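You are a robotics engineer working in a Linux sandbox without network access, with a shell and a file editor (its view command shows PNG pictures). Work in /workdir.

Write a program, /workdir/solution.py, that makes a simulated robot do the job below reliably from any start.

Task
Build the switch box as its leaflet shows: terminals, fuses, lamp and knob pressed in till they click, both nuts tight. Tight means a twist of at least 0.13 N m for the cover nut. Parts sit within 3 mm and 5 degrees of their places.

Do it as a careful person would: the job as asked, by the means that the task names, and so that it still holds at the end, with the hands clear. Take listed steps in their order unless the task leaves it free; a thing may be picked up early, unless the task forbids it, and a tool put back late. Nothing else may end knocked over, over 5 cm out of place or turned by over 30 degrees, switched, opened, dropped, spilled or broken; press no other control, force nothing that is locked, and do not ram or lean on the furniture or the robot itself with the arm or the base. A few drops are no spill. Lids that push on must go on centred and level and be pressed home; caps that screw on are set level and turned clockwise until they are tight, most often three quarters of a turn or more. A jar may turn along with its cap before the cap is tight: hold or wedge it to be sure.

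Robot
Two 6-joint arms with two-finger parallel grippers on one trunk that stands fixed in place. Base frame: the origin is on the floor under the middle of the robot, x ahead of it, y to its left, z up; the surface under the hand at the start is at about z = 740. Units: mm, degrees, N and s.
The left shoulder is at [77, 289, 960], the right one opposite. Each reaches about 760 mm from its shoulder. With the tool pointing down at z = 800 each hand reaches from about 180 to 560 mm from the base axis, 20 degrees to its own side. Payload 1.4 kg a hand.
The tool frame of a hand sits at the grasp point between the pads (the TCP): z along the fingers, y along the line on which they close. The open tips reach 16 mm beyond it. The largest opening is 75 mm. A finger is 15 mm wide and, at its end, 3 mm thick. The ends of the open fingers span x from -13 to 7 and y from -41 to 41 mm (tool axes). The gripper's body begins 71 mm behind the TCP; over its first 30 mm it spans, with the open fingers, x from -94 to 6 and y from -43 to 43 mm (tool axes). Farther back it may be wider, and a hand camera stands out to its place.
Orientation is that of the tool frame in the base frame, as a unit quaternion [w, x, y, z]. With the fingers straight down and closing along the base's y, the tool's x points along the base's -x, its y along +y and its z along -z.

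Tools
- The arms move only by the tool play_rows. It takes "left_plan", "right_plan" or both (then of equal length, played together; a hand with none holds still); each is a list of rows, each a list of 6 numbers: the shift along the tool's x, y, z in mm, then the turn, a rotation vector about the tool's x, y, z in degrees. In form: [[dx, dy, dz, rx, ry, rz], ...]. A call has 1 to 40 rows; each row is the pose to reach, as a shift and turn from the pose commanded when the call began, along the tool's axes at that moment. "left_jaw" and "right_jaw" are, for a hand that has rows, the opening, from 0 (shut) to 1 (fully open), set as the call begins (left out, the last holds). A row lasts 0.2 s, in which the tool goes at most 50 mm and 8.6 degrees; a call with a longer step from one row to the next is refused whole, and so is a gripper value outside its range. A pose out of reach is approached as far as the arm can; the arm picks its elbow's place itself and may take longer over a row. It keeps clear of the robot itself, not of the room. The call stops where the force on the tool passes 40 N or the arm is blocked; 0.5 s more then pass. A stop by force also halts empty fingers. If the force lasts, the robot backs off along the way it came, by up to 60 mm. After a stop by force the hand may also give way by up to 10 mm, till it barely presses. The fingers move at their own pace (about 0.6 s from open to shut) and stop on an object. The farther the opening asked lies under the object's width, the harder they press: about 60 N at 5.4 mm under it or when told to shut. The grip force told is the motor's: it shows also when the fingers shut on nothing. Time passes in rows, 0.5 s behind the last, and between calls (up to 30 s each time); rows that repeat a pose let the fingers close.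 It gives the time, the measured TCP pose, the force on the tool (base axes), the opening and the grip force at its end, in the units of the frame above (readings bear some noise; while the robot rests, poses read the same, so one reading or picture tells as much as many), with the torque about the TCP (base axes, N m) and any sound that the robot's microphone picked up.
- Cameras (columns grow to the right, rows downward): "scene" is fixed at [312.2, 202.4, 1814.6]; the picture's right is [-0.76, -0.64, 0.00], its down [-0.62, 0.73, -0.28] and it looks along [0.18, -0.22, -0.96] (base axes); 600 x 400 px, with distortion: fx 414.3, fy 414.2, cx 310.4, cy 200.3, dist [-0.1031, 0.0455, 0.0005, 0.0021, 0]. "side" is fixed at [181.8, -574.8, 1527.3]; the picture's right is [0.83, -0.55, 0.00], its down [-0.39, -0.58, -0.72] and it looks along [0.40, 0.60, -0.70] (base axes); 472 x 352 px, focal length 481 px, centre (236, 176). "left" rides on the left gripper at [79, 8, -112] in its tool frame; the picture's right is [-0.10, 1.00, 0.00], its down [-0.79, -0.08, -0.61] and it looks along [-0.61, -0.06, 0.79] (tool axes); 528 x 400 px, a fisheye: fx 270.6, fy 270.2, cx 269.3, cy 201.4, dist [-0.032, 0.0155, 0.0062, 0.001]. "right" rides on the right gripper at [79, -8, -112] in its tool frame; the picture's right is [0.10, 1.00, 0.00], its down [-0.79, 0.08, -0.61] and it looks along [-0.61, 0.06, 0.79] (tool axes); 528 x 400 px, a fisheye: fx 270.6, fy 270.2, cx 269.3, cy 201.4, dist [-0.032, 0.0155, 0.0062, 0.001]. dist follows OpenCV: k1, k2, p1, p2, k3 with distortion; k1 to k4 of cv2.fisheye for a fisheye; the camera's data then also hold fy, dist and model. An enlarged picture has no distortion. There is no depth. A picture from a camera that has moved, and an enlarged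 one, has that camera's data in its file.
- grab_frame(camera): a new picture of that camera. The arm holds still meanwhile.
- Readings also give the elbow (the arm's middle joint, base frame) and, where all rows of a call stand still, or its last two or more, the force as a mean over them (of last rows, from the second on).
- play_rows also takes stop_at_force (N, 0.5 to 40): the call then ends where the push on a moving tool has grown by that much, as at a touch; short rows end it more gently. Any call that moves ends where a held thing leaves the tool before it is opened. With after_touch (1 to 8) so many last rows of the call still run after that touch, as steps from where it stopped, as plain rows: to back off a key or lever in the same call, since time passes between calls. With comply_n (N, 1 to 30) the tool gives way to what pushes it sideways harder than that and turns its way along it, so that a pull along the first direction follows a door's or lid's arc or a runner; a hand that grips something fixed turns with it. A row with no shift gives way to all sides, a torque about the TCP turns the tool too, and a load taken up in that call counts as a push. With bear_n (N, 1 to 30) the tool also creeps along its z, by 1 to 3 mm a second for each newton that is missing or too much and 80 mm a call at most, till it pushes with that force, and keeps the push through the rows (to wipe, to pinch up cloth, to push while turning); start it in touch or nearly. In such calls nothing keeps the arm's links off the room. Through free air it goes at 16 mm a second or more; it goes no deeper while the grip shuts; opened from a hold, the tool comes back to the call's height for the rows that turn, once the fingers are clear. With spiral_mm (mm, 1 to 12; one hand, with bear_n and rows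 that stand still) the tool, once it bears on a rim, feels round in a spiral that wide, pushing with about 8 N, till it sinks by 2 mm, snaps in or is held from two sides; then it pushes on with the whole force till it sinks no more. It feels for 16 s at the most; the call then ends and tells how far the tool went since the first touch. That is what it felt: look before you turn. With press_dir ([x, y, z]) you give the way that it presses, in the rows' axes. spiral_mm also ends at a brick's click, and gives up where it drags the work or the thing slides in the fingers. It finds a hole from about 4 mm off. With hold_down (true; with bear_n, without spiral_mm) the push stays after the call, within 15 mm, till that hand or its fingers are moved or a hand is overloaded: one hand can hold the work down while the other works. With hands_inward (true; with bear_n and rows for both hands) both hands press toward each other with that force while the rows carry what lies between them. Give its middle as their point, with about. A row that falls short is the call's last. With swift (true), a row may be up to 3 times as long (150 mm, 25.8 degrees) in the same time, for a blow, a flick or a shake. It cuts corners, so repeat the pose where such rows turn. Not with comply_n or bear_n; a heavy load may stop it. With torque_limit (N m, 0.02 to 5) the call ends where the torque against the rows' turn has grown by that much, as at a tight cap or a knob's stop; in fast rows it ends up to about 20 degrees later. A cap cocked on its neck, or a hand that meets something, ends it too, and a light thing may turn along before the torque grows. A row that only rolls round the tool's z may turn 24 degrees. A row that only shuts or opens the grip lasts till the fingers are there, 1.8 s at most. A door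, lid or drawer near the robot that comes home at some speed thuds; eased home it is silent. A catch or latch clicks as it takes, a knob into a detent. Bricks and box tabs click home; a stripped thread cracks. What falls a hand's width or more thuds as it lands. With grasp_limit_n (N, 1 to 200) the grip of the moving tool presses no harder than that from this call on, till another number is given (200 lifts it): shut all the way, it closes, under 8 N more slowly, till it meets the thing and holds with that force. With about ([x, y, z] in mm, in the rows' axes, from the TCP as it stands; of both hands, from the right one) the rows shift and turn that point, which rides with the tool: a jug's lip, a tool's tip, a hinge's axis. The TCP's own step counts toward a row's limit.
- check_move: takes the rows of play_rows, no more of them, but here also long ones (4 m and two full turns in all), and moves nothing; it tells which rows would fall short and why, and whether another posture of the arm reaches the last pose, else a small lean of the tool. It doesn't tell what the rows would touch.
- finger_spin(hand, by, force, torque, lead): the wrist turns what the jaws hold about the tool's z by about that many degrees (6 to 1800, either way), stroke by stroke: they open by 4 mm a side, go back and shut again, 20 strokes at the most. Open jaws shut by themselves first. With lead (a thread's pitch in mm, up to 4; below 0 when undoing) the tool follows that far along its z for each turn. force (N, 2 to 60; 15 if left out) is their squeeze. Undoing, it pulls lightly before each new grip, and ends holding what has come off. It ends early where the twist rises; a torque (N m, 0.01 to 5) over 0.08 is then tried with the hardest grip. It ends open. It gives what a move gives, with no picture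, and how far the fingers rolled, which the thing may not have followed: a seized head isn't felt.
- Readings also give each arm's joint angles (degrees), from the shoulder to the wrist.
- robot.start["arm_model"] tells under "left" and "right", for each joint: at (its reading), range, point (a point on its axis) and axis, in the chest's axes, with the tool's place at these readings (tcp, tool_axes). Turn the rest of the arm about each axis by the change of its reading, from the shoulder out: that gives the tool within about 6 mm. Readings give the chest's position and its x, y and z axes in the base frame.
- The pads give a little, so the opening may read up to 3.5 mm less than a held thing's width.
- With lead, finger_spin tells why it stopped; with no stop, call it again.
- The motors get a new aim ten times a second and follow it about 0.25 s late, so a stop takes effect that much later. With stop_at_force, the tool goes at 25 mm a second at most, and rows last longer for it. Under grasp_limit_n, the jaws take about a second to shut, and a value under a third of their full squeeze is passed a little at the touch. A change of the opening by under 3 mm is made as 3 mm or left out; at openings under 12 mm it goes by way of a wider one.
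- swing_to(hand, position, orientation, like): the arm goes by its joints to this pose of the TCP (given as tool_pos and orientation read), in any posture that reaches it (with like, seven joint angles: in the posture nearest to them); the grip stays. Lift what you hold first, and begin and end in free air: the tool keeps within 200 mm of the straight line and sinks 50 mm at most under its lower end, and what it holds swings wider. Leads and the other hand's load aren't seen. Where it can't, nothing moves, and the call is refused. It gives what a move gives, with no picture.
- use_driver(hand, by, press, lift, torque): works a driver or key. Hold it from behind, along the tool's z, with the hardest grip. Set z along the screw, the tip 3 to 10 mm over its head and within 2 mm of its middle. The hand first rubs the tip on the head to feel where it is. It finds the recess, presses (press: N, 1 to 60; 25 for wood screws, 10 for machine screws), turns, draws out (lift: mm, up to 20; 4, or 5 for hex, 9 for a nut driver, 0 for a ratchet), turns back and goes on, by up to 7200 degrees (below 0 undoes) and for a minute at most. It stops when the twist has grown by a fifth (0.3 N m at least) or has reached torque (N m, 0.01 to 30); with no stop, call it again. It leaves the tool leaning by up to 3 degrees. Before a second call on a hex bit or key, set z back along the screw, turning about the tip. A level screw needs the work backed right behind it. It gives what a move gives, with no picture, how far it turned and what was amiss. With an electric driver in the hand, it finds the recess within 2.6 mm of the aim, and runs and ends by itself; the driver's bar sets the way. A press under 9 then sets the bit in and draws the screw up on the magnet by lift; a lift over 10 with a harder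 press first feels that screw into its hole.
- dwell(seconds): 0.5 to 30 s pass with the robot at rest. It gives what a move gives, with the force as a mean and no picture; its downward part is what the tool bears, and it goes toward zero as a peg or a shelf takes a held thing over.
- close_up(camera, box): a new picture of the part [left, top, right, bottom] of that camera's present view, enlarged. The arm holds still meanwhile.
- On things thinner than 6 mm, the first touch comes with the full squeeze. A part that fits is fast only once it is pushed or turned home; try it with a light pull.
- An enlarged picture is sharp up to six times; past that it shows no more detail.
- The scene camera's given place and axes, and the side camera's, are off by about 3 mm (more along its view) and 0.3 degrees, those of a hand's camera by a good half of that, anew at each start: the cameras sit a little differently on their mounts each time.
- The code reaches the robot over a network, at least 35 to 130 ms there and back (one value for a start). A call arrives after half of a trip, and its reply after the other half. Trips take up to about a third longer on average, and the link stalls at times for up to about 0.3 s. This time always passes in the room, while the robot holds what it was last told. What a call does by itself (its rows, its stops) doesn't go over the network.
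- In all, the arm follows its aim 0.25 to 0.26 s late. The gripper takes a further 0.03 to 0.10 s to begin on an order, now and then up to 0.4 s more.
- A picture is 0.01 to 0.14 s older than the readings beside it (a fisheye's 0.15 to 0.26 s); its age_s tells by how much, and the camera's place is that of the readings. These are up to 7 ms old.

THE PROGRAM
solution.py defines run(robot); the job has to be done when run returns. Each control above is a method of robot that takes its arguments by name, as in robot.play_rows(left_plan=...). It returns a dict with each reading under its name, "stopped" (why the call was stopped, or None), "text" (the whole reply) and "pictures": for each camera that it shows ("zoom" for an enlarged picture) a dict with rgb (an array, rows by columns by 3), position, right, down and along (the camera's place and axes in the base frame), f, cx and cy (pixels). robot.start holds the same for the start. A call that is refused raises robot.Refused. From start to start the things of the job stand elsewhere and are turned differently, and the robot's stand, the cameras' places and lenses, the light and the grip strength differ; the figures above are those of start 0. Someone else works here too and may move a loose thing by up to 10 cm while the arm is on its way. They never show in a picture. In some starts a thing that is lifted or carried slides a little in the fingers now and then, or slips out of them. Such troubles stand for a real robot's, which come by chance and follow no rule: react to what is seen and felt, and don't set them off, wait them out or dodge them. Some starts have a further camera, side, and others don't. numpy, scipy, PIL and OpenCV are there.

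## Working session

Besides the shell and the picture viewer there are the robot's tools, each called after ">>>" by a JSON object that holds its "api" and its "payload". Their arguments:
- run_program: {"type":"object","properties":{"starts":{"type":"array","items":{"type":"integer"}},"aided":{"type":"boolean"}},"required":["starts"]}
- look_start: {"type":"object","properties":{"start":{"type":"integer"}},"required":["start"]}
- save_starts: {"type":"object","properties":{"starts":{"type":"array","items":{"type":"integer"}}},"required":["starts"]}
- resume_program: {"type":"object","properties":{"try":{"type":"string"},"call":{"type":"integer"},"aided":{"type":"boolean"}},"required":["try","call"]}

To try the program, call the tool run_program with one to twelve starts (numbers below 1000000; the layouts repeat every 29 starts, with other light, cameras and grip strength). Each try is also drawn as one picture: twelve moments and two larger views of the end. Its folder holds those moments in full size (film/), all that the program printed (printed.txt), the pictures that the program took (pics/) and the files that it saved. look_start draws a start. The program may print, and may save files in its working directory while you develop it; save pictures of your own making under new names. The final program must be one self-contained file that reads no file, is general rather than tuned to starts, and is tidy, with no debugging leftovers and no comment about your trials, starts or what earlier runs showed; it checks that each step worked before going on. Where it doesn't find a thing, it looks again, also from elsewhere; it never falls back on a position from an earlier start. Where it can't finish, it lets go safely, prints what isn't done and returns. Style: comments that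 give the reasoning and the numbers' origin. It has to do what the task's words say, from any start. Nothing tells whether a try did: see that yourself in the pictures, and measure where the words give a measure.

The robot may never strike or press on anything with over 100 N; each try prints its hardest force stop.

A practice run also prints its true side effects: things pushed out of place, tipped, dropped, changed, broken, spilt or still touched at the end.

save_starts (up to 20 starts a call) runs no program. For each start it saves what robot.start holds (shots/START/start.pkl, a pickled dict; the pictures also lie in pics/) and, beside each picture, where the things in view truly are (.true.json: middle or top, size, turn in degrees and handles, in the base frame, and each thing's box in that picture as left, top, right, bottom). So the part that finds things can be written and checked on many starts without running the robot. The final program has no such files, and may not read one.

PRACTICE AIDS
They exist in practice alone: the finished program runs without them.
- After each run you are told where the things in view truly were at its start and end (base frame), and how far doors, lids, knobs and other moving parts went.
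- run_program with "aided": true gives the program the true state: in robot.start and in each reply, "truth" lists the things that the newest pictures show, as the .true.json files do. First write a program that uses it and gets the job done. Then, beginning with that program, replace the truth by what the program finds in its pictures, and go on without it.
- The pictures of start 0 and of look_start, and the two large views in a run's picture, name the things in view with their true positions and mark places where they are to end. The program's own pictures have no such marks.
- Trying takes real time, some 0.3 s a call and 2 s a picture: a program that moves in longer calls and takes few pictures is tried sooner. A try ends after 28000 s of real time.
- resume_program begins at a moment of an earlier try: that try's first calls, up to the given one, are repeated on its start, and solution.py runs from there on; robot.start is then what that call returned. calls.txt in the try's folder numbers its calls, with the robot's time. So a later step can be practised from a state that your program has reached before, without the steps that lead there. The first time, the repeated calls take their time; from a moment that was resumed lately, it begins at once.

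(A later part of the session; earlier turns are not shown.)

```bash
cd /workdir && cat lib/models.py lib/vision.py
```

```text
from shapes import *

# ----------------------------------------------------------------------------------------------------
# The things. All sizes were measured in enlarged pictures. The box's frame has its origin on the board
# under the box's middle; the switch is at its -x side and the rail at its +y end.
# ----------------------------------------------------------------------------------------------------

RIM, COVER_TOP, STUD_TOP, SHAFT_TOP = 42.0, 44.5, 58.0, 55.0
RAIL_X, RAIL_TOP, HOLDER_TOP = 15.95, 11.0, 18.0
SLOTS, HOLDERS, STUDS = (16.0, 33.0, 50.0), (-15.9, -45.9), (76.0, -76.0)     # their y
NOTCH_X, NOTCH_Y, NOTCH_FLOOR = -30.0, 90.0, 20.0
SHAFT, LAMP_HOLE = (-36.0, 40.0), (-36.0, -40.0)
BOARD, BOARD_HALF = 12.0, np.array([160.0, 330.0])      # its thickness, and half its size round the box
NESTS, NEST_TOP = [(35.0, -175.0), (35.0, -235.0)], 12.0      # pairs of bars on which a fuse can stand
LAMP_RING, COVER_REST = (35.0, -295.0), (85.0, 225.0)


def box_shape():
    s = Shape(2.0)
    for m in (1, -1):
        s.block(m * 58.9, m * 56, -91.5, 91.5, 0, RIM, '')
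        s.line((m * 58.9, -91.5, RIM), (m * 58.9, 91.5, RIM))
        for z in (4.3, RIM):
            s.line((m * 56, -88.5, z), (m * 56, 88.5, z))
        s.line((-56, m * 88.5, 4.3), (56, m * 88.5, 4.3))
        for z in (1.1, 3.6):        # the base plate
            s.line((-59, m * 91.6, z), (59, m * 91.6, z))
            s.line((m * 59, -91.6, z), (m * 59, 91.6, z))
        for corner, notch in ((-58.9, NOTCH_X - 11), (58.9, NOTCH_X + 11)):
            s.block(corner, notch, m * 91.5, m * 88.5, 0, RIM, '')
            for y, x in ((m * 91.5, corner), (m * 88.5, corner * 56 / 59)):
                s.line((x, y, RIM), (notch, y, RIM), (notch, y, NOTCH_FLOOR), (NOTCH_X, y, NOTCH_FLOOR))
            s.line((corner, m * 91.5, 4), (corner, m * 91.5, RIM))
        s.block(NOTCH_X - 11, NOTCH_X + 11, m * 91.5, m * 88.5, 0, NOTCH_FLOOR, '')
    s.block(-58.9, 58.9, -91.5, 91.5, 0, 4.3, '')
    for y in STUDS:
        s.rod(0, y, 4.85, 4, RIM)
        s.paint('brass')
        s.rod(0, y, 2.85, RIM, STUD_TOP - 1, 's')
        s.circle(0, y, STUD_TOP, 1.9)
    s.rod(*SHAFT, 12.8, 4, 35.85)
    s.paint('dark')
    s.rod(*SHAFT, 3.0, 36, SHAFT_TOP - 1, 's')
    s.circle(*SHAFT, SHAFT_TOP + 0.2, 1.8)
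    for y in HOLDERS:
        s.block(RAIL_X - 22.9, RAIL_X + 22.9, y - 10.85, y + 10.85, 4.6, HOLDER_TOP, 'lh', 2.0)
        for m in (1, -1):
            s.circle(RAIL_X + m * 12, y, HOLDER_TOP, 3.35)
    s.block(RAIL_X - 11, RAIL_X + 11, 4, 61.9, 4, RAIL_TOP, 'h')
    s.paint('brass')
    for y in 7.5 + 17 * np.arange(4):       # the dividers between the terminals' slots
        s.prism([(y - 0.65, RAIL_TOP), (y + 0.65, RAIL_TOP), (y + 0.65, 17), (y, 19.1), (y - 0.65, 17)],
                0, RAIL_X - 11, RAIL_X + 11, '')
        s.paint('dark')
        s.line((RAIL_X - 11, y, 19.1), (RAIL_X + 11, y, 19.1))
        for m in (1, -1):
            s.line(*[(RAIL_X + x, y + m * 0.65, z) for x, z in ((-11, 17), (-11, RAIL_TOP), (11, RAIL_TOP), (11, 17))])
    return s.done()


def fixtures_shape():
    """What stands fixed on the board beside the box."""
    s = Shape(1.5)
    for (x, y), m in itertools.product(NESTS, (1, -1)):
        s.block(x - 21, x + 21, y + m * 4.5, y + m * 11.5, 0, NEST_TOP)
    for a in range(0, 360, 45):
        s.prism([np.add(LAMP_RING, rot(Z * b)[:2, 0] * r) for b, r in ((a, 9), (a, 12.5), (a + 45, 12.5), (a + 45, 9))],
                2, 0, 11.5, '')
    s.block(*np.add(np.repeat(COVER_REST, 2), (-58, 58, -70, 70)), 0, NEST_TOP, '')
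    return s.done()


def ground_shape():
    """The board and the table under it."""
    s = Shape(8.0)
    s.block(*np.c_[-BOARD_HALF, BOARD_HALF].ravel(), -BOARD, 0, 'h')
    s.block(-600, 600, -900, 900, -BOARD - 50, -BOARD, '')
    return s.done()


def surroundings_shape():
    """Room that is left to other things: all behind the board, and a low layer off its ends."""
    s = Shape(8.0)
    x, y = BOARD_HALF
    s.block(x + 35, 600, -900, 900, -BOARD, 300, '')
    for m in (1, -1):
        s.block(-x - 40, 600, m * (y + 60), m * 900, -BOARD, 30, '')
    return s.done()


# A part's frame has its origin in the part's middle and stands as the part does in the finished box.
def terminal_shape():
    s = Shape(1.3)
    s.soft_block((-20, -7, -8), (20, 7, 14), 0.8)
    for m in (1, -1):
        s.prism([(m * 20, -8), (m * 20, -14), (m * 13.4, -14), (m * 11.3, -10.9), (m * 11.3, -8)], 1, -7, 7)
        s.circle(m * 9, 0, 14.2, 3.5)
        s.line(*[(m * 20.1, y, z) for y, z in rectangle(-4, 4, -3, 5) + [(-4, -3)]])
    return s.done()


def fuse_shape():
    s = Shape(1.3)
    s.soft_block((-21, -9, -4), (21, 9, 14), 1.5)
    for m in (1, -1):
        s.rod(m * 12, 0, 2.95, -11, -4, 'hs')
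        s.paint('brass')
        s.rod(m * 12, 0, 1.3, -14, -11, 'l')
    return s.done()


def grommet_shape():
    s = Shape(1.3)
    s.block(-10.6, 10.6, -2.02, 2.02, -8.7, 12.6, '')
    for m in (1, -1):
        flange = [(m * y, z) for y, z in ((6.55, 12.6), (6.55, -12.6), (3.53, -12.6), (2.02, -9.6), (2.02, 12.6))]
        s.prism(flange, 0, -14.05, 14.05, 'lh')
        for y, z in flange[:3]:
            s.line((-14.05, y, z), (14.05, y, z))
        s.line(*[(m * x, y, 12.6) for x, y in ((14.05, 2.02), (10.6, 2.02), (10.6, -2.02), (14.05, -2.02))])
        s.line((m * 10.6, 2.02, -8.7), (m * 10.6, -2.02, -8.7))
    return s.done()


def nut_shape():
    s = Shape(1.1)
    s.rod(0, 0, 10.72, -2.5, 7.5, ribs=0.18)
    s.rod(0, 0, 7.3, -7.5, -2.5, 'ls')
    s.circle(0, 0, 7.5, 3.15)
    s.circle(0, 0, -7.5, 3.6)
    return s.done()


def knob_shape():
    s = Shape(1.3)
    s.rod(0, 0, 13.72, -8, 3, 'ls', ribs=0.16)
    s.dome(13.1, 3, 7.9, 1.8)
    return s.done()


def lamp_shape():
    s = Shape(1.0)
    s.dome(8.92, 4.1, 16, 4.1)
    s.circle(0, 0, 4.1, 8.92)
    s.rod(0, 0, 10.9, 0, 2.5, 'ls')
    s.paint('pale')
    s.circle(0, 0, 3.15, 10.48)
    s.rod(0, 0, 7.4, -16, 0, 'ls')
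    return s.done()


def cover_shape():
    """The cover's origin is in the middle of its upper face."""
    s = Shape(2.0)
    s.block(-59.95, 59.95, -92.4, 92.4, RIM - COVER_TOP, 0, 'h', 3.0)
    holes = [(0, y, 3.7) for y in STUDS] + [(45, y, 1.6) for y in (7.8, 18.8, 29.8)]
    for x, y, r in holes + [(*SHAFT, 4.1), (*LAMP_HOLE, 7.8)]:
        s.circle(x, y, 0, r)
    for x in (35.9, 41.4):          # a slot
        s.line((x, 62, 0), (x, 74, 0))
    s.block(4, 16, -30, 30, 11, 21.5, '')       # the handle
    s.paint('dark')
    for m in (1, -1):
        s.block(4.6, 15.4, m * 29.1, m * 19.2, 0, 11, 'l')
        s.paint('dark')
    return s.done()


BOX, FIXTURES, GROUND, SURROUNDINGS = box_shape(), fixtures_shape(), ground_shape(), surroundings_shape()

# A finger is a wedge with a flat inner face. Rows: the tool's z, the x of its slanted back, its thickness.
TIP, FINGER_FRONT = 16.0, 6.5
FINGER = np.array([(TIP, -5.5, 2.6), (0, -19, 5.0), (-14, -28, 7.8), (-30, -49, 18), (-50, -94, 26), (-66, -94, 26)])
PAD = 0.4                                      # a finger's face lies this much outside the opening read


@functools.lru_cache(None)
def gripper_shape(opening):
    """The gripper as its camera sees it, with the fingers' outlines as edges."""
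    s = Shape(1.0)
    for m in (1, -1):
        def out(thickness):
            return m * (opening / 2 + PAD + thickness)
        for rows in zip(FINGER[:-1], FINGER[1:]):
            s.hulls.append(np.array([(x, out(y), z) for z, back, thick in rows
                                     for x in (FINGER_FRONT, back) for y in (0, thick)]))
        s.line((-26.3, out(0), -12), (-17.5, out(0), 2), (-5.3, out(0), 15.5), (5.5, out(0), TIP))
        s.line(*[(FINGER_FRONT, out(y), z) for y, z in ((0.3, 15), (1.8, 15), (2.6, 14), (5, 0), (7.8, -14))])
    s.block(-94, FINGER_FRONT, -45, 45, -100, -60, '')
    return s.done()


def gripper_skin():
    """Points all over the shut gripper, and for each the way it goes as the fingers open."""
    points, sides = [], []
    for z in np.r_[np.arange(TIP, -30, -3.0), np.arange(-32, -67, -6.0)]:
        back, thick = (np.interp(-z, -FINGER[:, 0], FINGER[:, k]) for k in (1, 2))
        gap = 3 if z > -30 else 8
        xs = np.linspace(back, FINGER_FRONT, int((FINGER_FRONT - back) / gap) + 2)
        ys = np.linspace(0, thick, int(thick / gap) + 2)
        for x, y, m in itertools.product(xs, ys, (1, -1)):
            if x in xs[[0, -1]] or y in ys[[0, -1]]:
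                points.append((x, m * (y + PAD), z))
                sides.append(m)
    # The body, the motor and wrist behind it, the camera's rod, and the camera on either side of it.
    for box in ((-94, 6.5, -45, 45, -101, -66), (-80, -8, -36, 36, -200, -101),
                (0, 75, -14, 14, -127, -115), (74, 98, -20, 20, -133, -108)):
        grid = [np.linspace(a, b, int((b - a) / 12) + 2) for a, b in zip(box[::2], box[1::2])]
        shell = [p for p in itertools.product(*grid) if any(v in g[[0, -1]] for v, g in zip(p, grid))]
        points += shell
        sides += [0] * len(shell)
    return np.array(points), np.outer(sides, Y / 2)


SKIN, SKIN_OPENING = gripper_skin()
SKIN_HULL = SKIN[ConvexHull(SKIN).vertices]
from models import *

# ----------------------------------------------------------------------------------------------------
# Fitting shapes to pictures
# ----------------------------------------------------------------------------------------------------


def camera_frame(picture):
    axes = np.array([picture['right'], picture['down'], picture['along']], float).T
    return frame(Rotation.from_matrix(axes).as_matrix(), picture['position'])


def lens_pixels(picture, points):
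    """Where points (camera's frame) show in a camera's whole picture, with its lens's distortion."""
    ray = points[:, :2] / np.maximum(points[:, 2:], 1)
    r = norm(ray)[:, None] + 1e-9
    d = picture.get('dist', np.zeros(4))
    if picture.get('model') == 'fisheye':
        t = np.arctan(r)
        ray = ray * t / r * (1 + d[0] * t ** 2 + d[1] * t ** 4 + d[2] * t ** 6 + d[3] * t ** 8)
    else:
        ray = ray * (1 + d[0] * np.minimum(r, 1) ** 2 + d[1] * np.minimum(r, 1) ** 4)
    return ray * [picture['f'], picture.get('fy', picture['f'])] + [picture['cx'], picture['cy']]


def zoom_box(picture, points, least=0):
    """The part of a camera's picture to enlarge so that it shows the points, if any of them are in view."""
    size = np.array(picture['rgb'].shape[1::-1])
    uv = np.clip(lens_pixels(picture, points), 0, size)
    # An enlarged picture gains detail up to six times.
    form = np.ones(2) if picture.get('model') == 'fisheye' else size / size[0]
    half = np.minimum(form * max((np.ptp(uv, axis=0) / form).max() / 2 + 3, size[0] / 12, least), size / 2)
    middle = np.clip((uv.min(axis=0) + uv.max(axis=0)) / 2, half, size - half)
    return [int(v) for v in np.r_[middle - half, middle + half]]


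def sample(image, uv):
    return cv2.remap(image, np.float32(uv[None]), None, cv2.INTER_LINEAR, borderMode=cv2.BORDER_REPLICATE)[0].astype(float)


class View:
    """An enlarged (so undistorted) picture, its camera's pose, and the things that may hide others in it."""

    def __init__(self, picture, T, screens=()):
        self.rgb, self.T, self.screens = picture['rgb'], T, list(screens)
        self.f, self.centre = picture['f'], np.array([picture['cx'], picture['cy']]) - 0.5
        self.size, self.shading = np.array(self.rgb.shape[1::-1]), False
        self.tone = cv2.GaussianBlur(self.rgb.astype(np.float32), (0, 0), 0.8) + 25

    def pixels(self, points):
        """Pixels of points that are given in the camera's frame."""
        return points[..., :2] / np.maximum(points[..., 2:], 1) * self.f + self.centre

    def project(self, points):
        return self.pixels(apply(inv(self.T), points))

    def rays(self, uv):
        return np.c_[(np.atleast_2d(uv) - self.centre) / self.f, np.ones(len(np.atleast_2d(uv)))] @ self.T[:3, :3].T

    def grid(self, n):
        """Pixels that are spread evenly over the picture, n by n."""
        return (np.array(list(np.ndindex(n, n))) + 0.5) / n * self.size

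    def inside(self, uv, rim=3):
        return ((uv >= rim) & (uv <= self.size - 1 - rim)).all(axis=-1)

    def unscreened(self, points):
        """Which points no screen hides."""
        free = np.ones(len(points), bool)
        for shape, place, grow in self.screens:
            back = inv(place)
            free[free] = ~shape.hides(apply(back, points[free]), apply(back, self.T[:3, 3]), grow)
        return free

    def visible(self, shape, T):
        """Points and tangents (shape's frame) of the edges that can be seen with the shape at T."""
        eye = apply(inv(T), self.T[:3, 3])
        points, tangents = shape.edges(eye, self.shading)
        end_on = np.abs((unit(points - eye) * tangents).sum(axis=1)) > 0.97
        keep = np.flatnonzero(self.inside(self.project(apply(T, points))) & ~end_on)
        keep = keep[~shape.hides(points[keep], eye)]
        keep = keep[self.unscreened(apply(T, points[keep]))]
        return points[keep], tangents[keep]

    def normals(self, points, tangents):
        """Pixels of edge points (camera's frame) and the edges' normals in the picture."""
        uv = self.pixels(points)
        along = unit(self.pixels(points + 0.2 * tangents) - uv)
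        return uv, np.c_[-along[:, 1], along[:, 0]]

    def crossings(self, uv, normal, reach):
        """Edges met within `reach` pixels along each normal: their offsets and their weights (0 to 1)."""
        steps = np.arange(-reach - 2, reach + 3)
        along = np.c_[normal[:, 1], -normal[:, 0]]
        profile = 0
        for side in (-2, 0, 2):
            at = (uv[:, None] + side * along[:, None] + steps[:, None] * normal[:, None]).astype(np.float32)
            profile = profile + cv2.remap(self.tone, at, None, cv2.INTER_LINEAR, borderMode=cv2.BORDER_REPLICATE) / 3
        slope = norm(profile[:, 2:] - profile[:, :-2])
        before, here, after = slope[:, :-2], slope[:, 1:-1], slope[:, 2:]
        peak = (here > before) & (here >= after)
        offset = steps[2:-2] + peak * 0.5 * (before - after) / np.minimum(before - 2 * here + after, -1e-6)
        # An edge is to count alike in light and shade. A step of 8 % is about three times the pictures' grain.
        step = norm((profile[:, 3:-1] - profile[:, 1:-3]) / profile[:, 2:-2])
        return offset, peak * step ** 3 / (step ** 3 + 0.08 ** 3)

    def misses(self, points, tangents, T, blur):
        """Each edge point's miss in pixels, its weight, and its derivative by a twist in the shape's frame.

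        Edges that are found farther off than about `blur` pixels count little."""
        C = inv(self.T) @ T
        seen = apply(C, points)
        uv, normal = self.normals(seen, tangents @ C[:3, :3].T)
        offset, weight = self.crossings(uv, normal, int(2.5 * blur) + 1)
        weight = weight * np.exp(-0.5 * (offset / blur) ** 2)
        miss = (weight * offset).sum(axis=1) / (weight.sum(axis=1) + 1e-6)
        slope = np.c_[normal, -(normal * seen[:, :2]).sum(axis=1) / seen[:, 2]] * self.f / seen[:, 2:] @ C[:3, :3]
        return miss, weight.max(axis=1), np.c_[slope, np.radians(np.cross(points, slope))]


class Fit:
    """A shape moved from T till its edges lie on those of the pictures.

    `spread` is the covariance (or six deviations) of the twist, in the shape's frame, by which the shape may
    differ from `prior`. `found` is the share of its `count` visible edge points that the pictures show."""

    def __init__(self, views, shape, T, spread, blurs=(6, 4, 2.5, 1.5, 1.2), prior=None):
        prior = T if prior is None else prior
        spread = np.asarray(spread, float)
        stiff = np.linalg.inv(spread) if spread.ndim == 2 else np.diag(spread ** -2.0)
        found, self.information = np.zeros(0), np.zeros((6, 6))
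        for blur in blurs:
            seen = [(view, *view.visible(shape, T)) for view in views]
            seen = [s for s in seen if len(s[1]) > 3]
            for _ in range(3 if seen else 0):
                terms = [view.misses(points, tangents, T, blur) for view, points, tangents in seen]
                miss, found, slope = (np.concatenate(x) for x in zip(*terms))
                # Neighbouring points err alike, so each counts as a measure to two blurs only.
                weighted = slope * found[:, None] / (2 * blur) ** 2
                self.information = weighted.T @ slope
                pull = weighted.T @ miss - stiff @ untwist(inv(prior) @ T)
                T = T @ twist(np.linalg.solve(self.information + stiff, pull))
        self.T, self.count, self.found = T, len(found), found.sum() / max(len(found), 1)
        self.shown = found, [apply(T, points) for _, points, _ in seen]
        self.change = untwist(inv(prior) @ T)
        self.strain = float(self.change @ stiff @ self.change)
        self.spread = np.linalg.inv(self.information + stiff)

    def evidence(self, view, cell):
        """The length of edges, in cells of so many pixels, that speak for the fit, less those that speak against it.

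        Edges that fall together in the picture count once."""
        found, points = self.shown
        if not len(points):
            return 0.0
        cells = np.unique(view.project(points[0]) // cell, axis=0, return_inverse=True)[1].ravel()
        return (np.bincount(cells, found) / np.bincount(cells) - 0.35).sum()


def search(view, shape, T, reach, turns=(0,), count=3):
    """Poses of the shape whose edges suit the picture best, up to `reach` pixels aside and turned by `turns`."""
    small = cv2.resize(np.log(view.tone), None, fx=0.5, fy=0.5, interpolation=cv2.INTER_AREA)
    gx, gy = (cv2.Sobel(small, cv2.CV_32F, *d, scale=0.25) for d in ((1, 0), (0, 1)))
    whole = np.sqrt((gx ** 2 + gy ** 2).sum(axis=2))
    n = int(reach / 2)
    maps = []
    for a in np.arange(12) * np.pi / 12:
        across = norm(gx * np.cos(a) + gy * np.sin(a))
        suits = (across / (whole + 1e-6)) ** 8 * whole ** 2 / (whole ** 2 + 0.15 ** 2)
        maps.append(np.pad(cv2.GaussianBlur(suits.astype(np.float32), (0, 0), 1.2), n))
    points, tangents = view.visible(shape, T)
    if len(points) < 4:
        return [T]
    some = slice(None, None, 1 + len(points) // 300)
    middle = apply(inv(view.T) @ T, points.mean(axis=0))
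    results = []
    for degrees in turns:
        C = turn(unit(middle) * degrees) @ inv(view.T) @ T
        uv, normal = view.normals(apply(C, points[some]), tangents[some] @ C[:3, :3].T)
        kind = np.round(np.arctan2(normal[:, 1], normal[:, 0]) * 12 / np.pi).astype(int) % 12
        score = np.zeros((2 * n + 1, 2 * n + 1), np.float32)
        for (u, v), k in zip((uv[view.inside(uv)] / 2).astype(int), kind[view.inside(uv)]):
            score += maps[k][v:v + 2 * n + 1, u:u + 2 * n + 1]
        for v, u in np.argwhere((score == cv2.dilate(score, np.ones((5, 5)))) & (score > 0.7 * score.max())):
            aim = np.r_[(view.pixels(middle) + 2 * np.array([u - n, v - n]) - view.centre) / view.f, 1]
            results.append((score[v, u], view.T @ turn(np.degrees(np.cross(unit(middle), unit(aim)))) @ C))
    results.sort(key=lambda result: -result[0])
    return [pose for _, pose in results[:count]] or [T]


def scene_view(robot, points, zoom, scale):
    """Enlarged scene pictures that cover the points, joined into one view straight down with `scale` pixels a mm."""
    lens = robot.grab_frame(camera='scene')['pictures']['scene']
    size, axes = np.array(lens['rgb'].shape[1::-1]), camera_frame(lens)[:3, :3]
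    T = frame(np.c_[-Y, -X, -Z], lens['position'])
    f = scale * (T[2, 3] - points[:, 2].min())
    seen = apply(inv(T), points)
    uv = seen[:, :2] / seen[:, 2:] * f
    lens_matrix = np.c_[np.eye(3, 2) * f, np.r_[-uv.min(axis=0), 1]]
    rgb = np.zeros((*np.ptp(uv, axis=0).astype(int)[::-1], 3), np.uint8)
    # The tiles overlap by an eighth, since an enlarged picture doesn't bend as the whole one does.
    uv = np.clip(lens_pixels(lens, apply(inv(camera_frame(lens)), points)), 0, size)
    half, pitch = size / zoom / 2, size / zoom * 7 / 8
    for tile in np.unique((uv - uv.min(axis=0)) // pitch, axis=0):
        middle = np.clip(uv.min(axis=0) + (tile + 0.5) * pitch, half, size - half)
        picture = robot.close_up(camera='scene', box=[int(v) for v in np.r_[middle - half, middle + half]])['pictures']['zoom']
        view = View(picture, camera_frame(picture))
        # Each picture has its own exposure; that of the whole one is taken for all.
        some = view.grid(30)
        whole = sample(lens['rgb'], lens_pixels(lens, view.rays(some) @ axes * 1000))
        gain = np.median((whole + 1) / (sample(view.rgb, some) + 1))
        warp = lens_matrix @ T[:3, :3].T @ view.T[:3, :3] @ np.linalg.inv(np.c_[np.eye(3, 2) * view.f, np.r_[view.centre, 1]])
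        cv2.warpPerspective(cv2.convertScaleAbs(view.rgb, alpha=gain), warp, rgb.shape[1::-1], rgb,
                            cv2.INTER_LINEAR, cv2.BORDER_TRANSPARENT)
    return View({'rgb': rgb, 'f': f, 'cx': lens_matrix[0, 2] + 0.5, 'cy': lens_matrix[1, 2] + 0.5}, T)
```

```bash
cd /workdir && cat lib/arm.py lib/finding.py
```

```text
from vision import *

# ----------------------------------------------------------------------------------------------------
# An arm: moving its soft, sticky joints, and knowing where its tool truly is
# ----------------------------------------------------------------------------------------------------

# These were measured on the arms. A sliding joint trails its aim by LEAD (rows: going down, going up),
# and by LAG seconds of its speed; a joint at rest starts only when the aim leads by KICK more, and it
# comes to rest within about SCATTER of where it should.
LEAD = np.array([[-0.33, -1.45, -0.85, -0.75, -0.68, -0.55], [0.3, 1.15, 0.6, 0.7, 0.65, 0.55]])
KICK = np.array([0.03, 0.35, 0.25, 0.15, 0.2, 0.15])
SCATTER = np.array([0.09, 0.2, 0.25, 0.18, 0.1, 0.1])
LAG = np.array([0, 0, 0, 0.13, 0.13, 0.1])
STIFFNESS = np.array([80, 78, 76, 10, 10, 10.0])        # N m a radian
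FLEX = 0.13                                             # mm that the tool seems to sink for each N it pushes
BACKLASH = 0.17                                         # play between a motor and its link, to each side
ROW_TIME, ROW_SHIFT, ROW_TURN, MOST_ROWS = 0.2, 48.0, 8.3, 40
FULL_OPENING = 75.0

# How the true tool differs from the readings: each unknown's usual value and its deviation, as measured on the arms.
UNKNOWNS = {'offset': ([0] * 6, [3.0] * 6),             # of the joints' zeros
            'sag': ([0, 0.04, 0.06, 0.33, 0.88, 0], [0.01, 0.05, 0.06, 0.15, 0.25, 0.01]),      # for each N m of weight
            'slack': ([-0.2, -0.1, -0.04, -0.04, -0.1, -0.07], [0.08, 0.06, 0.06, 0.06, 0.1, 0.1]),
            'stand': ([0, 0, 0, 0, -1, 0], [20, 20, 20, 0.3, 0.5, 0.15]),       # against the box as first seen
            'local': ([0] * 6, [0.5, 0.5, 0.5, 0.1, 0.1, 0.1]),                 # what is left; it fades as the arm moves
            'mount': ([0] * 6, [1.8, 1.8, 3, 0.25, 0.2, 0.2])}                  # of the camera on the gripper
OFFSET, SAG, SLACK, STAND, LOCAL, MOUNT = (slice(6 * i, 6 * i + 6) for i in range(6))
USUAL, DEVIATION = np.hstack([np.array(pair, float) for pair in UNKNOWNS.values()])


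class Blocked(Exception):
    """The robot stopped a move by itself."""


def read_pose(reply, hand):
    w, x, y, z = reply[hand + '_orientation']
    return frame(Rotation.from_quat([x, y, z, w]).as_matrix(), reply[hand + '_tool_pos'])


class Arm:
    def __init__(self, robot, hand):
        self.robot, self.hand = robot, hand
        self.lens = robot.start['pictures'][hand]
        self.mount = inv(read_pose(robot.start, hand)) @ camera_frame(self.lens)
        self.lead = LEAD.copy()
        self.x, self.P = USUAL.copy(), np.diag(DEVIATION ** 2)
        self.q, self.slack, self.sounds, self.load = None, np.zeros(6), [], (0, None)
        self.take(robot.start)
        self.aim, self.aim_known = self.q.copy(), False
        # The errors add up so that, in the first posture, the fingertips are within some 5 mm of where they are read.
        H = self.slopes(lambda x: self.tool(x=x)[:3, 3])
        gain = self.P @ H.T @ np.linalg.inv(H @ self.P @ H.T + 5 ** 2 * np.eye(3))
        self.x, self.P = self.x + gain @ (fk(hand, self.q) - self.tool())[:3, 3], self.P - gain @ H @ self.P

    # Readings

    def take(self, reply):
        """Takes in a reply's readings. The joints are read to 0.1 degrees; the tool's place is finer."""
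        j, m = reply[self.hand + '_joint angles'], SIDE[self.hand]
        q = np.array([-m * j[0], j[1], j[3], j[4], m * (j[5] - 90), m * j[6]])
        J = jacobian(self.hand, q)[:3]
        q = q + J.T @ np.linalg.solve(J @ J.T + 9 * np.eye(3), reply[self.hand + '_tool_pos'] - fk(self.hand, q)[:3, 3])
        if self.q is not None:
            self.slack = np.clip(self.slack + (q - self.q) / BACKLASH, -1, 1)
            kept = np.exp(-norm(jacobian(self.hand, q) @ (q - self.q) * [1, 1, 1, 4, 4, 4]) / 250)
            self.x[LOCAL] *= kept
            self.P[LOCAL] *= kept
            self.P[:, LOCAL] *= kept
            self.P[LOCAL, LOCAL] += np.diag((1 - kept ** 2) * DEVIATION[LOCAL] ** 2)
        self.q, self.reply = q, reply
        self.opening, self.squeeze = reply[self.hand + '_gripper_width'], reply[self.hand + '_gripper_force']
        self.force, self.torque = np.array(reply[self.hand + '_force']), np.array(reply[self.hand + '_wrist_torque'])
        self.sounds += [line for line in reply['text'].splitlines() if line.startswith('heard')]

    def errors(self, q, x):
        return x[OFFSET] + x[SAG] * weight_torques(self.hand, q) + x[SLACK] * self.slack

    def tool(self, q=None, x=None):
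        """The true pose of the tool at the joint readings q."""
        q, x = self.q if q is None else q, self.x if x is None else x
        return self.stand(x) @ fk(self.hand, q + self.errors(q, x)) @ twist(x[LOCAL])

    def stand(self, x):
        return shift(x[STAND][:3]) @ turn(x[STAND][3:], BASE[self.hand])

    def camera(self, q=None, x=None):
        return self.tool(q, x) @ self.mount @ twist((self.x if x is None else x)[MOUNT])

    def joints(self, T):
        """The joint readings at which the tool truly is at T. For an array of poses the sag is taken as now."""
        q = ik(self.hand, inv(self.stand(self.x)) @ T @ inv(twist(self.x[LOCAL])))
        return q - self.errors(q - self.errors(q, self.x) if q.ndim == 1 else self.q, self.x)

    def slopes(self, function):
        """How a function of the unknowns changes with each of them."""
        here = function(self.x)
        return np.array([(function(self.x + 0.01 * e) - here) / 0.01 for e in np.eye(len(self.x))]).T

    def room(self, T):
        """The joints' room at the tool poses T. The elbow may truly be straighter than it reads."""
        return np.minimum(joint_room(self.joints(T)), joint_room(ik(self.hand, T) * [0, 0, 1, 0, 0, 0]))

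    def lifted(self, T, height):
        """The pose so high over T, leaning outward by as much as it takes to keep the joints' room."""
        axis = unit(np.cross(T[:3, 3] - BASE[self.hand], Z))
        poses = shift(Z * height) @ np.array([turn(axis * lean, T[:3, 3]) for lean in np.linspace(0, height / 8, 8)]) @ T
        return poses[np.minimum(self.room(poses), min(self.room(T), 8)).argmax()]

    # Seeing

    def look(self, points, margin=0):
        """An enlarged picture that shows these points, and spans at least `margin` pixels to each side."""
        box = zoom_box(self.lens, apply(inv(self.camera()), points), margin)
        picture = self.robot.close_up(camera=self.hand, box=box)['pictures']['zoom']
        return View(picture, self.camera(), [(gripper_shape(round(self.opening)), self.tool(), 1.5)])

    def learn(self, view, shape, T, on_hand=False, play=0.15):
        """Corrects the arm's errors by a shape whose pose is known, in the room or on the hand (a Kalman step).

        The shape may have so many mm of `play` on the level. Returns the pose that it is seen in, if it is."""
        def seen(x):
            return inv(self.mount @ twist(x[MOUNT]) if on_hand else self.camera(x=x)) @ T
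        back, before = inv(seen(self.x)), self.x.copy()
        H = self.slopes(lambda x: untwist(back @ seen(x)))
        spread = H @ self.P @ H.T + np.diag([play, play, 0.15, 0.06, 0.06, 0.4 * play]) ** 2
        prior = view.T @ seen(self.x)
        doubt = 2.5 * np.sqrt(np.diag(spread))
        reach, swivel = norm(doubt[:3]) * view.f / norm(seen(self.x)[:3, 3]), int(doubt[3:].max() / 2)
        starts = search(view, shape, prior, min(reach, 130), 2 * np.arange(-swivel, swivel + 1), 4) if reach > 12 else [prior]
        fit = max((Fit([view], shape, start, spread, prior=prior) for start in starts), key=lambda f: f.found)
        trace('learn', self.hand, len(starts), fit.count, fit.found, fit.strain, fit.change, view=view, items=[(shape, fit.T)])
        if fit.found < 0.45 or fit.count < 40 or fit.strain > 60:
            return None
        gain = self.P @ H.T @ np.linalg.inv(spread)
        for _ in range(3):
            self.x = before + gain @ (fit.change - untwist(back @ seen(self.x)) + H @ (self.x - before))
        self.P -= gain @ (spread - fit.spread) @ gain.T
        return self.camera() @ inv(view.T) @ fit.T

    # Moving

    def play(self, aims, opening=None, **options):
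        """Plays a list of joint aims as rows, splitting steps that are too long for a row."""
        poses = [fk(self.hand, self.aim)]
        for a, b in zip([self.aim, *aims], aims):
            step = untwist(inv(poses[-1]) @ fk(self.hand, b))
            n = int(1.05 * max(norm(step[:3]) / ROW_SHIFT, norm(step[3:]) / ROW_TURN) / (3 if 'swift' in options else 1)) + 1
            poses += [fk(self.hand, a + (b - a) * (i + 1) / n) for i in range(n)]
        if opening is not None:
            options[self.hand + '_jaw'] = float(np.clip(opening / FULL_OPENING, 0, 1))
        self.aim = np.array(aims[-1])
        while len(poses) > 1:
            # A call's rows turn by less than half a turn, so that their rotation vectors run on smoothly.
            rows = (untwist(inv(poses[0]) @ T) for T in poses[1:1 + MOST_ROWS])
            rows = [row.tolist() for row in itertools.takewhile(lambda row: norm(row[3:]) < 155, rows)]
            poses = poses[len(rows):]
            self.take(self.robot.play_rows(**{self.hand + '_plan': rows}, **options))
            trace('    play', self.hand[0], len(rows), self.q, self.aim - self.q, self.force, self.opening, self.reply['stopped'] or '')
            if self.reply['stopped']:
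                self.aim, self.aim_known = self.q.copy(), False
                raise Blocked(self.reply['stopped'])

    def swing(self, q):
        """A move by the robot's own planner, after which the aim is known exactly."""
        T = fk(self.hand, q)
        x, y, z, w = Rotation.from_matrix(T[:3, :3]).as_quat()
        self.take(self.robot.swing_to(hand=self.hand, position=T[:3, 3].tolist(), orientation=[w, x, y, z]))
        self.aim, self.aim_known = np.array(q), not self.reply['stopped']

    def bearing(self, q):
        """How far the joints' aims have to lead to bear the load in the hand."""
        weight, middle = self.load
        return self.loading(Z * weight, middle, q=q) if weight else np.zeros(6)

    def leading(self, path):
        """The aims that take the joints along a path (a point a row), with friction, lag and load allowed for."""
        lead = np.clip(self.aim - self.q - self.bearing(self.q), *self.lead)
        aims, last, sense = [], self.q, np.zeros(6)
        for q in path:
            moves = np.abs(q - last) > 0.08
            now = np.where(moves, np.sign(q - last), sense)
            lead = np.where(moves, np.where(q > last, *self.lead[::-1]), lead)
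            aims.append(np.where(moves, q, last) + lead + moves * (q - last) * LAG / ROW_TIME
                        + (now != sense) * now * KICK / 2 + self.bearing(q))
            last, sense = np.where(moves, q, last), now
        return aims

    def follow(self, path, opening=None, rests=3, **options):
        """Goes along a path of joint readings. Three rows of rest let the arm stand still in the next picture."""
        before, path = self.q, list(path) + [path[-1]] * rests
        self.play(self.leading(path), opening, **options)
        # A joint that has slid some way shows its friction.
        lead, slid = self.aim - self.q - self.bearing(self.q), self.q - before
        for k, sense in enumerate((-1, 1)):
            shows = (sense * slid > 2) & (np.abs(lead - self.lead[k]) < 0.6) & (rests == 3)
            self.lead[k] += 0.12 * shows * (lead - self.lead[k])
        trace('  lead', np.where(np.abs(slid) > 2, lead, np.nan), self.load[0])

    def line(self, T, speed=40.0):
        """The path that takes the tool straight to T, at `speed` mm a second and slower toward its end."""
        here = self.tool()
        step = untwist(inv(here) @ T)
        n = int(max(norm(step[:3]), 5 * norm(step[3:])) / speed / ROW_TIME * 1.3) + 1
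        return [self.joints(between(here, T, np.sin(np.pi / 2 * (i + 1) / n))) for i in range(n)]

    def go(self, T, speed=40.0, opening=None, rests=3):
        self.follow(self.line(T, speed), opening, rests)

    def miss(self, T, point=(0, 0, 0)):
        """What is missing till the tool is at T: the shift of a point of it and the turn, in the base's axes."""
        here = self.tool()
        return np.r_[apply(T, point) - apply(here, point), rvec(T @ inv(here))]

    def settle(self, T, point=(0, 0, 0), within=(0.7, 2.0, 1.2, 1.2), tries=5):
        """Trims the tool's pose till a point of it is `within` T: sideways, in height, in lean and in turn.

        A joint lands only roughly where it is sent, so each trim moves just those joints that gain by it.
        The sideways miss is taken as it will be once the shoulder has made up for the miss in height.
        Returns the miss that is left, in multiples of `within`."""
        for attempt in range(tries + 1):
            J = jacobian(self.hand, self.q, point)
            measure = np.eye(6)
            measure[:2, 2] = -J[:2, 1] / J[2, 1]
            measure /= np.array(within)[[0, 0, 1, 2, 2, 3], None]
            miss = measure @ self.miss(T, point)
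            trace('  settle', attempt, miss)
            worst = max(norm(miss[:2]), abs(miss[2]), norm(miss[3:5]), abs(miss[5]))
            if worst < 1 + 0.08 * attempt or attempt == tries:
                return worst
            best = (np.inf, None)
            for used in np.array(list(itertools.product((0, 1), repeat=6))[1:]):
                A = measure @ J * used
                step = np.linalg.solve(A.T @ A + 0.15 * np.eye(6), A.T @ miss)
                left = norm(miss - A @ step) ** 2 + ((A * SCATTER) ** 2).sum()
                best = min(best, (left, step), key=lambda option: option[0])
            step = best[1]
            aim = self.slack_aim() + step + np.sign(step) * self.friction()
            self.play([aim + np.sign(step) * KICK, aim, aim])

    def slack_aim(self):
        """The aim at which no joint strains against its friction, so that none creeps."""
        return self.q + self.lead.mean(axis=0) + self.bearing(self.q)

    def friction(self):
        return np.ptp(self.lead, axis=0) / 2

    def raised(self, T, point, height):
        """The pose from which the shoulder alone lowers a point of the tool by `height` to where it is at T."""
        q = self.joints(T)
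        return self.tool(q + np.eye(6)[1] * height / jacobian(self.hand, q, point)[2, 1])

    def lowering(self, height, point):
        """Aims that lower a point of the tool by the shoulder alone: the other joints stick, and add no error."""
        step = -height / jacobian(self.hand, self.q, point)[2, 1]
        return [self.slack_aim() + np.eye(6)[1] * (self.friction() + share * step) for share in (0.5, 0.8, 1, 1, 1)]

    def loading(self, force, point=(0, 0, 0), torque=(0, 0, 0), q=None):
        """How far the joints' aims have to lead for the tool to push with `force` at a point and to twist."""
        J = jacobian(self.hand, self.q if q is None else q, point)
        return np.degrees((np.degrees(J[:3]).T @ force / 1000 + J[3:].T @ torque) / STIFFNESS)

    def pressing(self, T, point, force):
        """The aim at which the tool, being at T, pushes down through one of its points with `force`."""
        return self.slack_aim() + self.joints(T) - self.q + self.loading(-Z * force, point) + np.eye(6)[1] * self.friction()

    def ramp(self, aim, rows):
        self.play([*np.linspace(self.aim, aim, rows + 1)[1:], aim])

    def jaws(self, opening, **options):
        self.play([self.aim], opening, **options)
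from things import *

# ----------------------------------------------------------------------------------------------------
# Finding the things
# ----------------------------------------------------------------------------------------------------

# Colours are taken as logarithms against the board's, which takes out the light. Hues: red and blue over green.
# A shaded face is lit by the wood round it, so each hue is taken as the way from two thirds of it to the whole.
HUES = {'wood': (0, 0), 'plain': (-0.19, 0.18), 'blue': (-0.54, 0.61), 'green': (-0.73, -0.34),
        'brass': (-0.02, -0.45), 'gleam': (-0.14, -0.14), 'red': (1.08, -0.07)}
TABLE_COLOUR = np.array([0.25, 0.27, 0.18])
# Plain things differ in their level of green: black is -0.3 (0.1 where it gleams), a grey terminal 0.4, a fuse 0.77.
BLACK_BELOW, DARK_BELOW, PALE_ABOVE, FUSE_ABOVE = -0.55, 0.22, -0.15, 0.58
GLEAM_ABOVE = 0.52      # brass that mirrors a lamp has nearly the table's hue, but is lighter


def outlines(view, shape, T, tone=None):
    """The outlines of a shape's solids in a view; with a tone, of those that have it (pale, if not painted)."""
    return [cv2.convexHull(view.project(apply(T, hull)).astype(np.float32))[:, 0]
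            for k, hull in enumerate(shape.hulls) if tone in (None, shape.tones.get(k, 'pale'))]


def fill(image, polygons, value, rim=0):
    for polygon in polygons:
        polygon = np.int32(np.clip(polygon, -1e4, 1e4) * 16)
        cv2.fillConvexPoly(image, polygon, value, shift=4)
        if rim:
            cv2.polylines(image, [polygon], True, value, 2 * rim, shift=4)
    return image


def on_level(view, uv, z):
    """The point at the height z that shows at a pixel."""
    ray = view.rays(uv)[0]
    return view.T[:3, 3] + ray * (z - view.T[2, 3]) / min(ray[2], -0.01)


def along_sight(view, T, z):
    """T, shifted along the line of sight till its origin is at the height z."""
    return frame(T[:3, :3], on_level(view, view.project(T[:3, 3]), z))


def level_spread(T, aside, up, tilt, yaw):
    """The covariance of the pose T from its deviations in the room's axes."""
    return spread_in(frame(T[:3, :3].T), (aside, aside, up, tilt, tilt, yaw))


def locate(view, shape, T, reach, rise=0.05):
    """The best fit of a large thing that stands level, within `reach` mm of T and turned any way."""
    pixels, best = reach * view.f / norm(T[:3, 3] - view.T[:3, 3]), None
    for yaw in sorted(range(-87, 91, 3), key=abs):
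        for S in search(view, shape, T @ turn(Z * yaw), pixels, count=2):
            start = along_sight(view, frame(T[:3, :3] @ rot(Z * yaw), S[:3, 3]), T[2, 3])
            fit = Fit([view], shape, start, (8, 8, rise, 0.02, 0.02, 3), (12, 8, 6, 4, 2.5, 1.5, 1.2))
            best = fit if best is None or fit.found * fit.count > best.found * best.count else best
        if best.found > 0.6:
            break
    return best


class Finder:
    """Finds loose parts in one view: by colour, then by outline in every way that they may lie, then by edges."""

    def __init__(self, view, bench, parts):
        self.view, self.bench, self.parts, self.sightings = view, bench, list(parts), {}
        view.screens += [(BOX, bench.box, 0.5), (FIXTURES, bench.board, -1.0)]
        view.shading = True         # it shifts with the light, so it spoils a measure, but it tells which way up a part is
        log = np.log(cv2.GaussianBlur(view.rgb.astype(np.float32), (0, 0), 1.2) + 10)
        uv = view.grid(30)
        ground = np.array([on_level(view, p, bench.board[2, 3]) for p in uv])
        off_board = (np.abs(apply(inv(bench.board), ground)[:, :2]) > BOARD_HALF).any(axis=1)
        wood = log[uv[:, 1].astype(int), uv[:, 0].astype(int)] - np.outer(off_board, TABLE_COLOUR)
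        log -= np.median(wood[view.unscreened(ground) | (np.arange(len(uv)) == 0)], axis=0).astype(np.float32)
        self.level = log[..., 1]
        far = np.array([np.minimum(*((log[..., 0] - self.level - share * red) ** 2
                                     + (log[..., 2] - self.level - share * blue) ** 2 for share in (0.67, 1)))
                        for red, blue in HUES.values()])
        like = np.exp((far.min(axis=0) - far) / 0.008)
        like = dict(zip(HUES, like / like.sum(axis=0)))
        # The board's sheen is half plain, so the less plain a pixel is, the darker it has to be to count as dark.
        plain = np.minimum((log[..., 2] - log[..., 0]) / np.ptp(HUES['plain']), 1)
        like['dark'] = np.maximum(like['plain'] * (self.level < DARK_BELOW - 0.8 * (1 - plain)), self.level < BLACK_BELOW)
        like['pale'] = like['plain'] * np.clip(0.5 + 2 * (self.level - PALE_ABOVE), 0.3, 1)
        like['brass'] += like.pop('gleam') * (self.level > GLEAM_ABOVE)
        # A pixel votes for a tone (1) or against it (-1); where a known thing has that tone, it says nothing.
        self.votes = {tone: (2 * share - 1) * view.rgb.any(axis=2) for tone, share in like.items()}
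        for shape, T, _ in view.screens:
            if shape is not FIXTURES:
                self.strike_out(shape, T)
        for part in bench.parts:
            if part.T is not None and part not in parts:
                self.strike_out(part.kind.shape, part.T)

    def strike_out(self, shape, T):
        """Small parts may still be found on the box and the cover, where those have another tone."""
        if (apply(inv(self.view.T) @ T, shape.corners)[:, 2] > 1).any():
            for tone, votes in self.votes.items():
                fill(votes, outlines(self.view, shape, T, tone if shape in (BOX, COVER.shape) else None), 0, rim=3)

    def find(self, ghosts=()):
        """Gives the parts their poses, the surest first."""
        while self.parts:
            blobs = {tone: self.blobs(tone) for tone in {part.tone for part in self.parts}}
            options = [(*self.sighting(part, blob), part) for part in self.parts for blob in blobs[part.tone]]
            options = [(worth, score, T, part) for worth, score, T, part in options
                       if score > 0.45 and self.likely(part, T[:3, 3], ghosts)]
            if not options:
                break
            worth, score, T, part = max(options, key=lambda option: 0.5 * option[0] + option[1])
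            trace('found', part.name, worth, score, np.r_[T[:3, 3], T[2, :3]], np.sort([o[1] for o in options if o[3] is part])[-3:])
            part.T = T
            self.strike_out(part.kind.shape, T)
            self.parts.remove(part)

    def likely(self, part, spot, ghosts):
        """A part lies neither where another does, nor where its kind has proved a ghost, nor behind the board."""
        return (self.bench.vacant(spot) and all(norm(spot - place) > 9 for kind, place in ghosts if kind is part.kind)
                and apply(inv(self.bench.board), spot)[0] < BOARD_HALF[0] + 35)

    def blobs(self, tone):
        """Boxes round the patches of a tone: left, top, width, height and their area."""
        mask = cv2.morphologyEx(np.uint8(self.votes[tone] > 0.2), cv2.MORPH_OPEN, np.ones((7, 7)))
        return [tuple(blob) for blob in cv2.connectedComponentsWithStats(mask)[2][1:] if blob[4] > 150]

    def sighting(self, part, blob):
        """The pose in which the part explains a blob best: how much speaks for it, how well (0 to 1) it fits, the pose."""
        key = part.kind, part.tone, blob
        if key not in self.sightings:
            self.sightings[key] = max(self.candidates(part, blob), key=lambda option: option[0], default=(0, 0, None))
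        return self.sightings[key]

    def ways(self, part, spot):
        """Groups of like poses that a part may have at a spot, with a toll for an unlikely lie, and if they lean."""
        kind, board = part.kind, self.bench.board
        local = apply(inv(board), spot)
        leans = [np.eye(4)] + [turn(np.cross(Z, board[:3, k]) * np.sign(local[k]) * degrees)
                               for k in (0, 1) for degrees in (17, 33) if abs(abs(local[k]) - BOARD_HALF[k] - 5) < 22]
        for (k, lie), lean in itertools.product(enumerate(kind.lies), leans):
            yaws = np.arange(0, 360 // (len(kind.twins) if abs(lie[2, 2]) > 0.9 else 1), 15)
            for some in np.split(yaws, 4 if len(yaws) == 24 else 1):
                yield 0.02 * k, lean is not leans[0], [shift(spot) @ lean @ turn(Z * yaw) @ lie for yaw in some]
        for T in self.bench.stands(kind):
            if norm((T[:3, 3] - spot)[:2] / [2, 1]) < 15:
                yield -0.15, False, [T @ turn(Z * yaw) for yaw in (-8, 0, 8)]

    def rested(self, part, T):
        """T, shifted along the line of sight till the part rests on what is under it. A slight tilt is dropped."""
        up = part.kind.up(T)
        level = angle(up, Z) < 6
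        if level:
            T = frame(rot(np.degrees(np.cross(up, Z))) @ T[:3, :3], T[:3, 3])
        for _ in range(3):
            skin = apply(T, part.kind.shape.skin)
            floor = self.bench.floor(T[None, :3, 3] if level else skin, part)
            T = along_sight(self.view, T, T[2, 3] + np.percentile(floor - skin[:, 2], 100 if level else 97))
        return T

    def unpropped(self, part, T):
        """Whether a part is tilted without bearing on two levels. It may still lean on a neighbour, but seldom does."""
        skin = apply(T, part.kind.shape.skin)
        floor = self.bench.floor(skin, part)
        return angle(part.kind.up(T), Z) > 3 and np.ptp(floor[skin[:, 2] - floor < (skin[:, 2] - floor).min() + 4.5]) < 5

    def candidates(self, part, blob):
        view, shape = self.view, part.kind.shape
        middle, z = np.add(blob[:2], np.divide(blob[2:4], 2)), self.bench.board[2, 3]
        z = self.bench.floor(on_level(view, middle, z + 10)[None], part)[0]
        spot = on_level(view, middle, z + 10) - 10 * Z
        scale = view.f / max(apply(inv(view.T), spot)[2], 1)       # pixels a mm; the outlines are matched at one a mm
        area = blob[4] / scale ** 2
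        if not 60 < area < 3500:
            return
        radius = int(1.3 * part.kind.radius) + 4
        size = (np.divide(blob[2:4], scale) + 2 * radius).astype(int)
        corner = middle - size * scale / 2

        def cut(image):
            warp = np.c_[np.eye(2) * scale, corner]
            return cv2.warpAffine(cv2.blur(image, (round(scale),) * 2), warp, size.tolist(), flags=cv2.WARP_INVERSE_MAP | 1)

        def outline(T, origin, extent):
            return fill(np.zeros(extent[::-1], np.float32), [(p - origin) / scale for p in outlines(view, shape, T)], 1)

        def match(T):
            template = outline(T, view.project(T[:3, 3]) - radius * scale, (2 * radius,) * 2)
            _, gain, _, at = cv2.minMaxLoc(cv2.matchTemplate(votes, template, cv2.TM_CCORR))
            return gain, frame(T[:3, :3], on_level(view, corner + np.add(at, radius) * scale, T[2, 3]))
        votes = np.max([cut(self.votes[tone]) for tone in {part.tone, *shape.tones.values()}], axis=0)
        matches = [(*max(map(match, poses), key=lambda m: m[0]), toll, leans) for toll, leans, poses in self.ways(part, spot)]
        matches.sort(key=lambda m: -m[0] * (1 - 2 * m[2]))
        matches = matches[:20] + [(gain, T, toll, True) for gain, T, toll, leans in matches[:2] if toll >= 0 and not leans]
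        blurs = np.array([2, 1.3, 0.8, 0.6]) * scale ** 0.8 + 0.4
        for gain, T, toll, leans in matches:
            if gain > max(0.7 * matches[0][0], 0.4 * min(area, 400)):
                tilt = 9 if leans else 0.1
                T = self.rested(part, Fit([view], shape, T, level_spread(T, 3, 0.5, tilt, 10), blurs).T)
                fit = Fit([view], shape, T, level_spread(T, 1, 0.1, 0.1, 3), blurs[-2:])
                inside = outline(fit.T, corner, size) > 0
                filled = votes[inside].sum() / max(inside.sum(), min(area, 1.3 * inside.sum()), 1)
                score = fit.found * (0.5 + 0.5 * filled) + 0.15 * filled
                if part.tone == 'pale' and inside.any():
                    light = np.percentile(cut(self.level)[inside], 70)
                    score -= np.clip((FUSE_ABOVE - light) * (1 if part.kind is FUSE else -1), 0, 0.15)
                worth = fit.evidence(view, 1.6 * scale) / (4 * part.kind.radius) + 0.5 * filled - toll
                worth -= 0.15 * self.unpropped(part, fit.T)
                trace('  cand', part.name, fit.T[:3, 3], fit.T[2, :3], gain, toll, self.unpropped(part, fit.T), fit.found, filled, score, worth)
                yield worth, score, fit.T
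```

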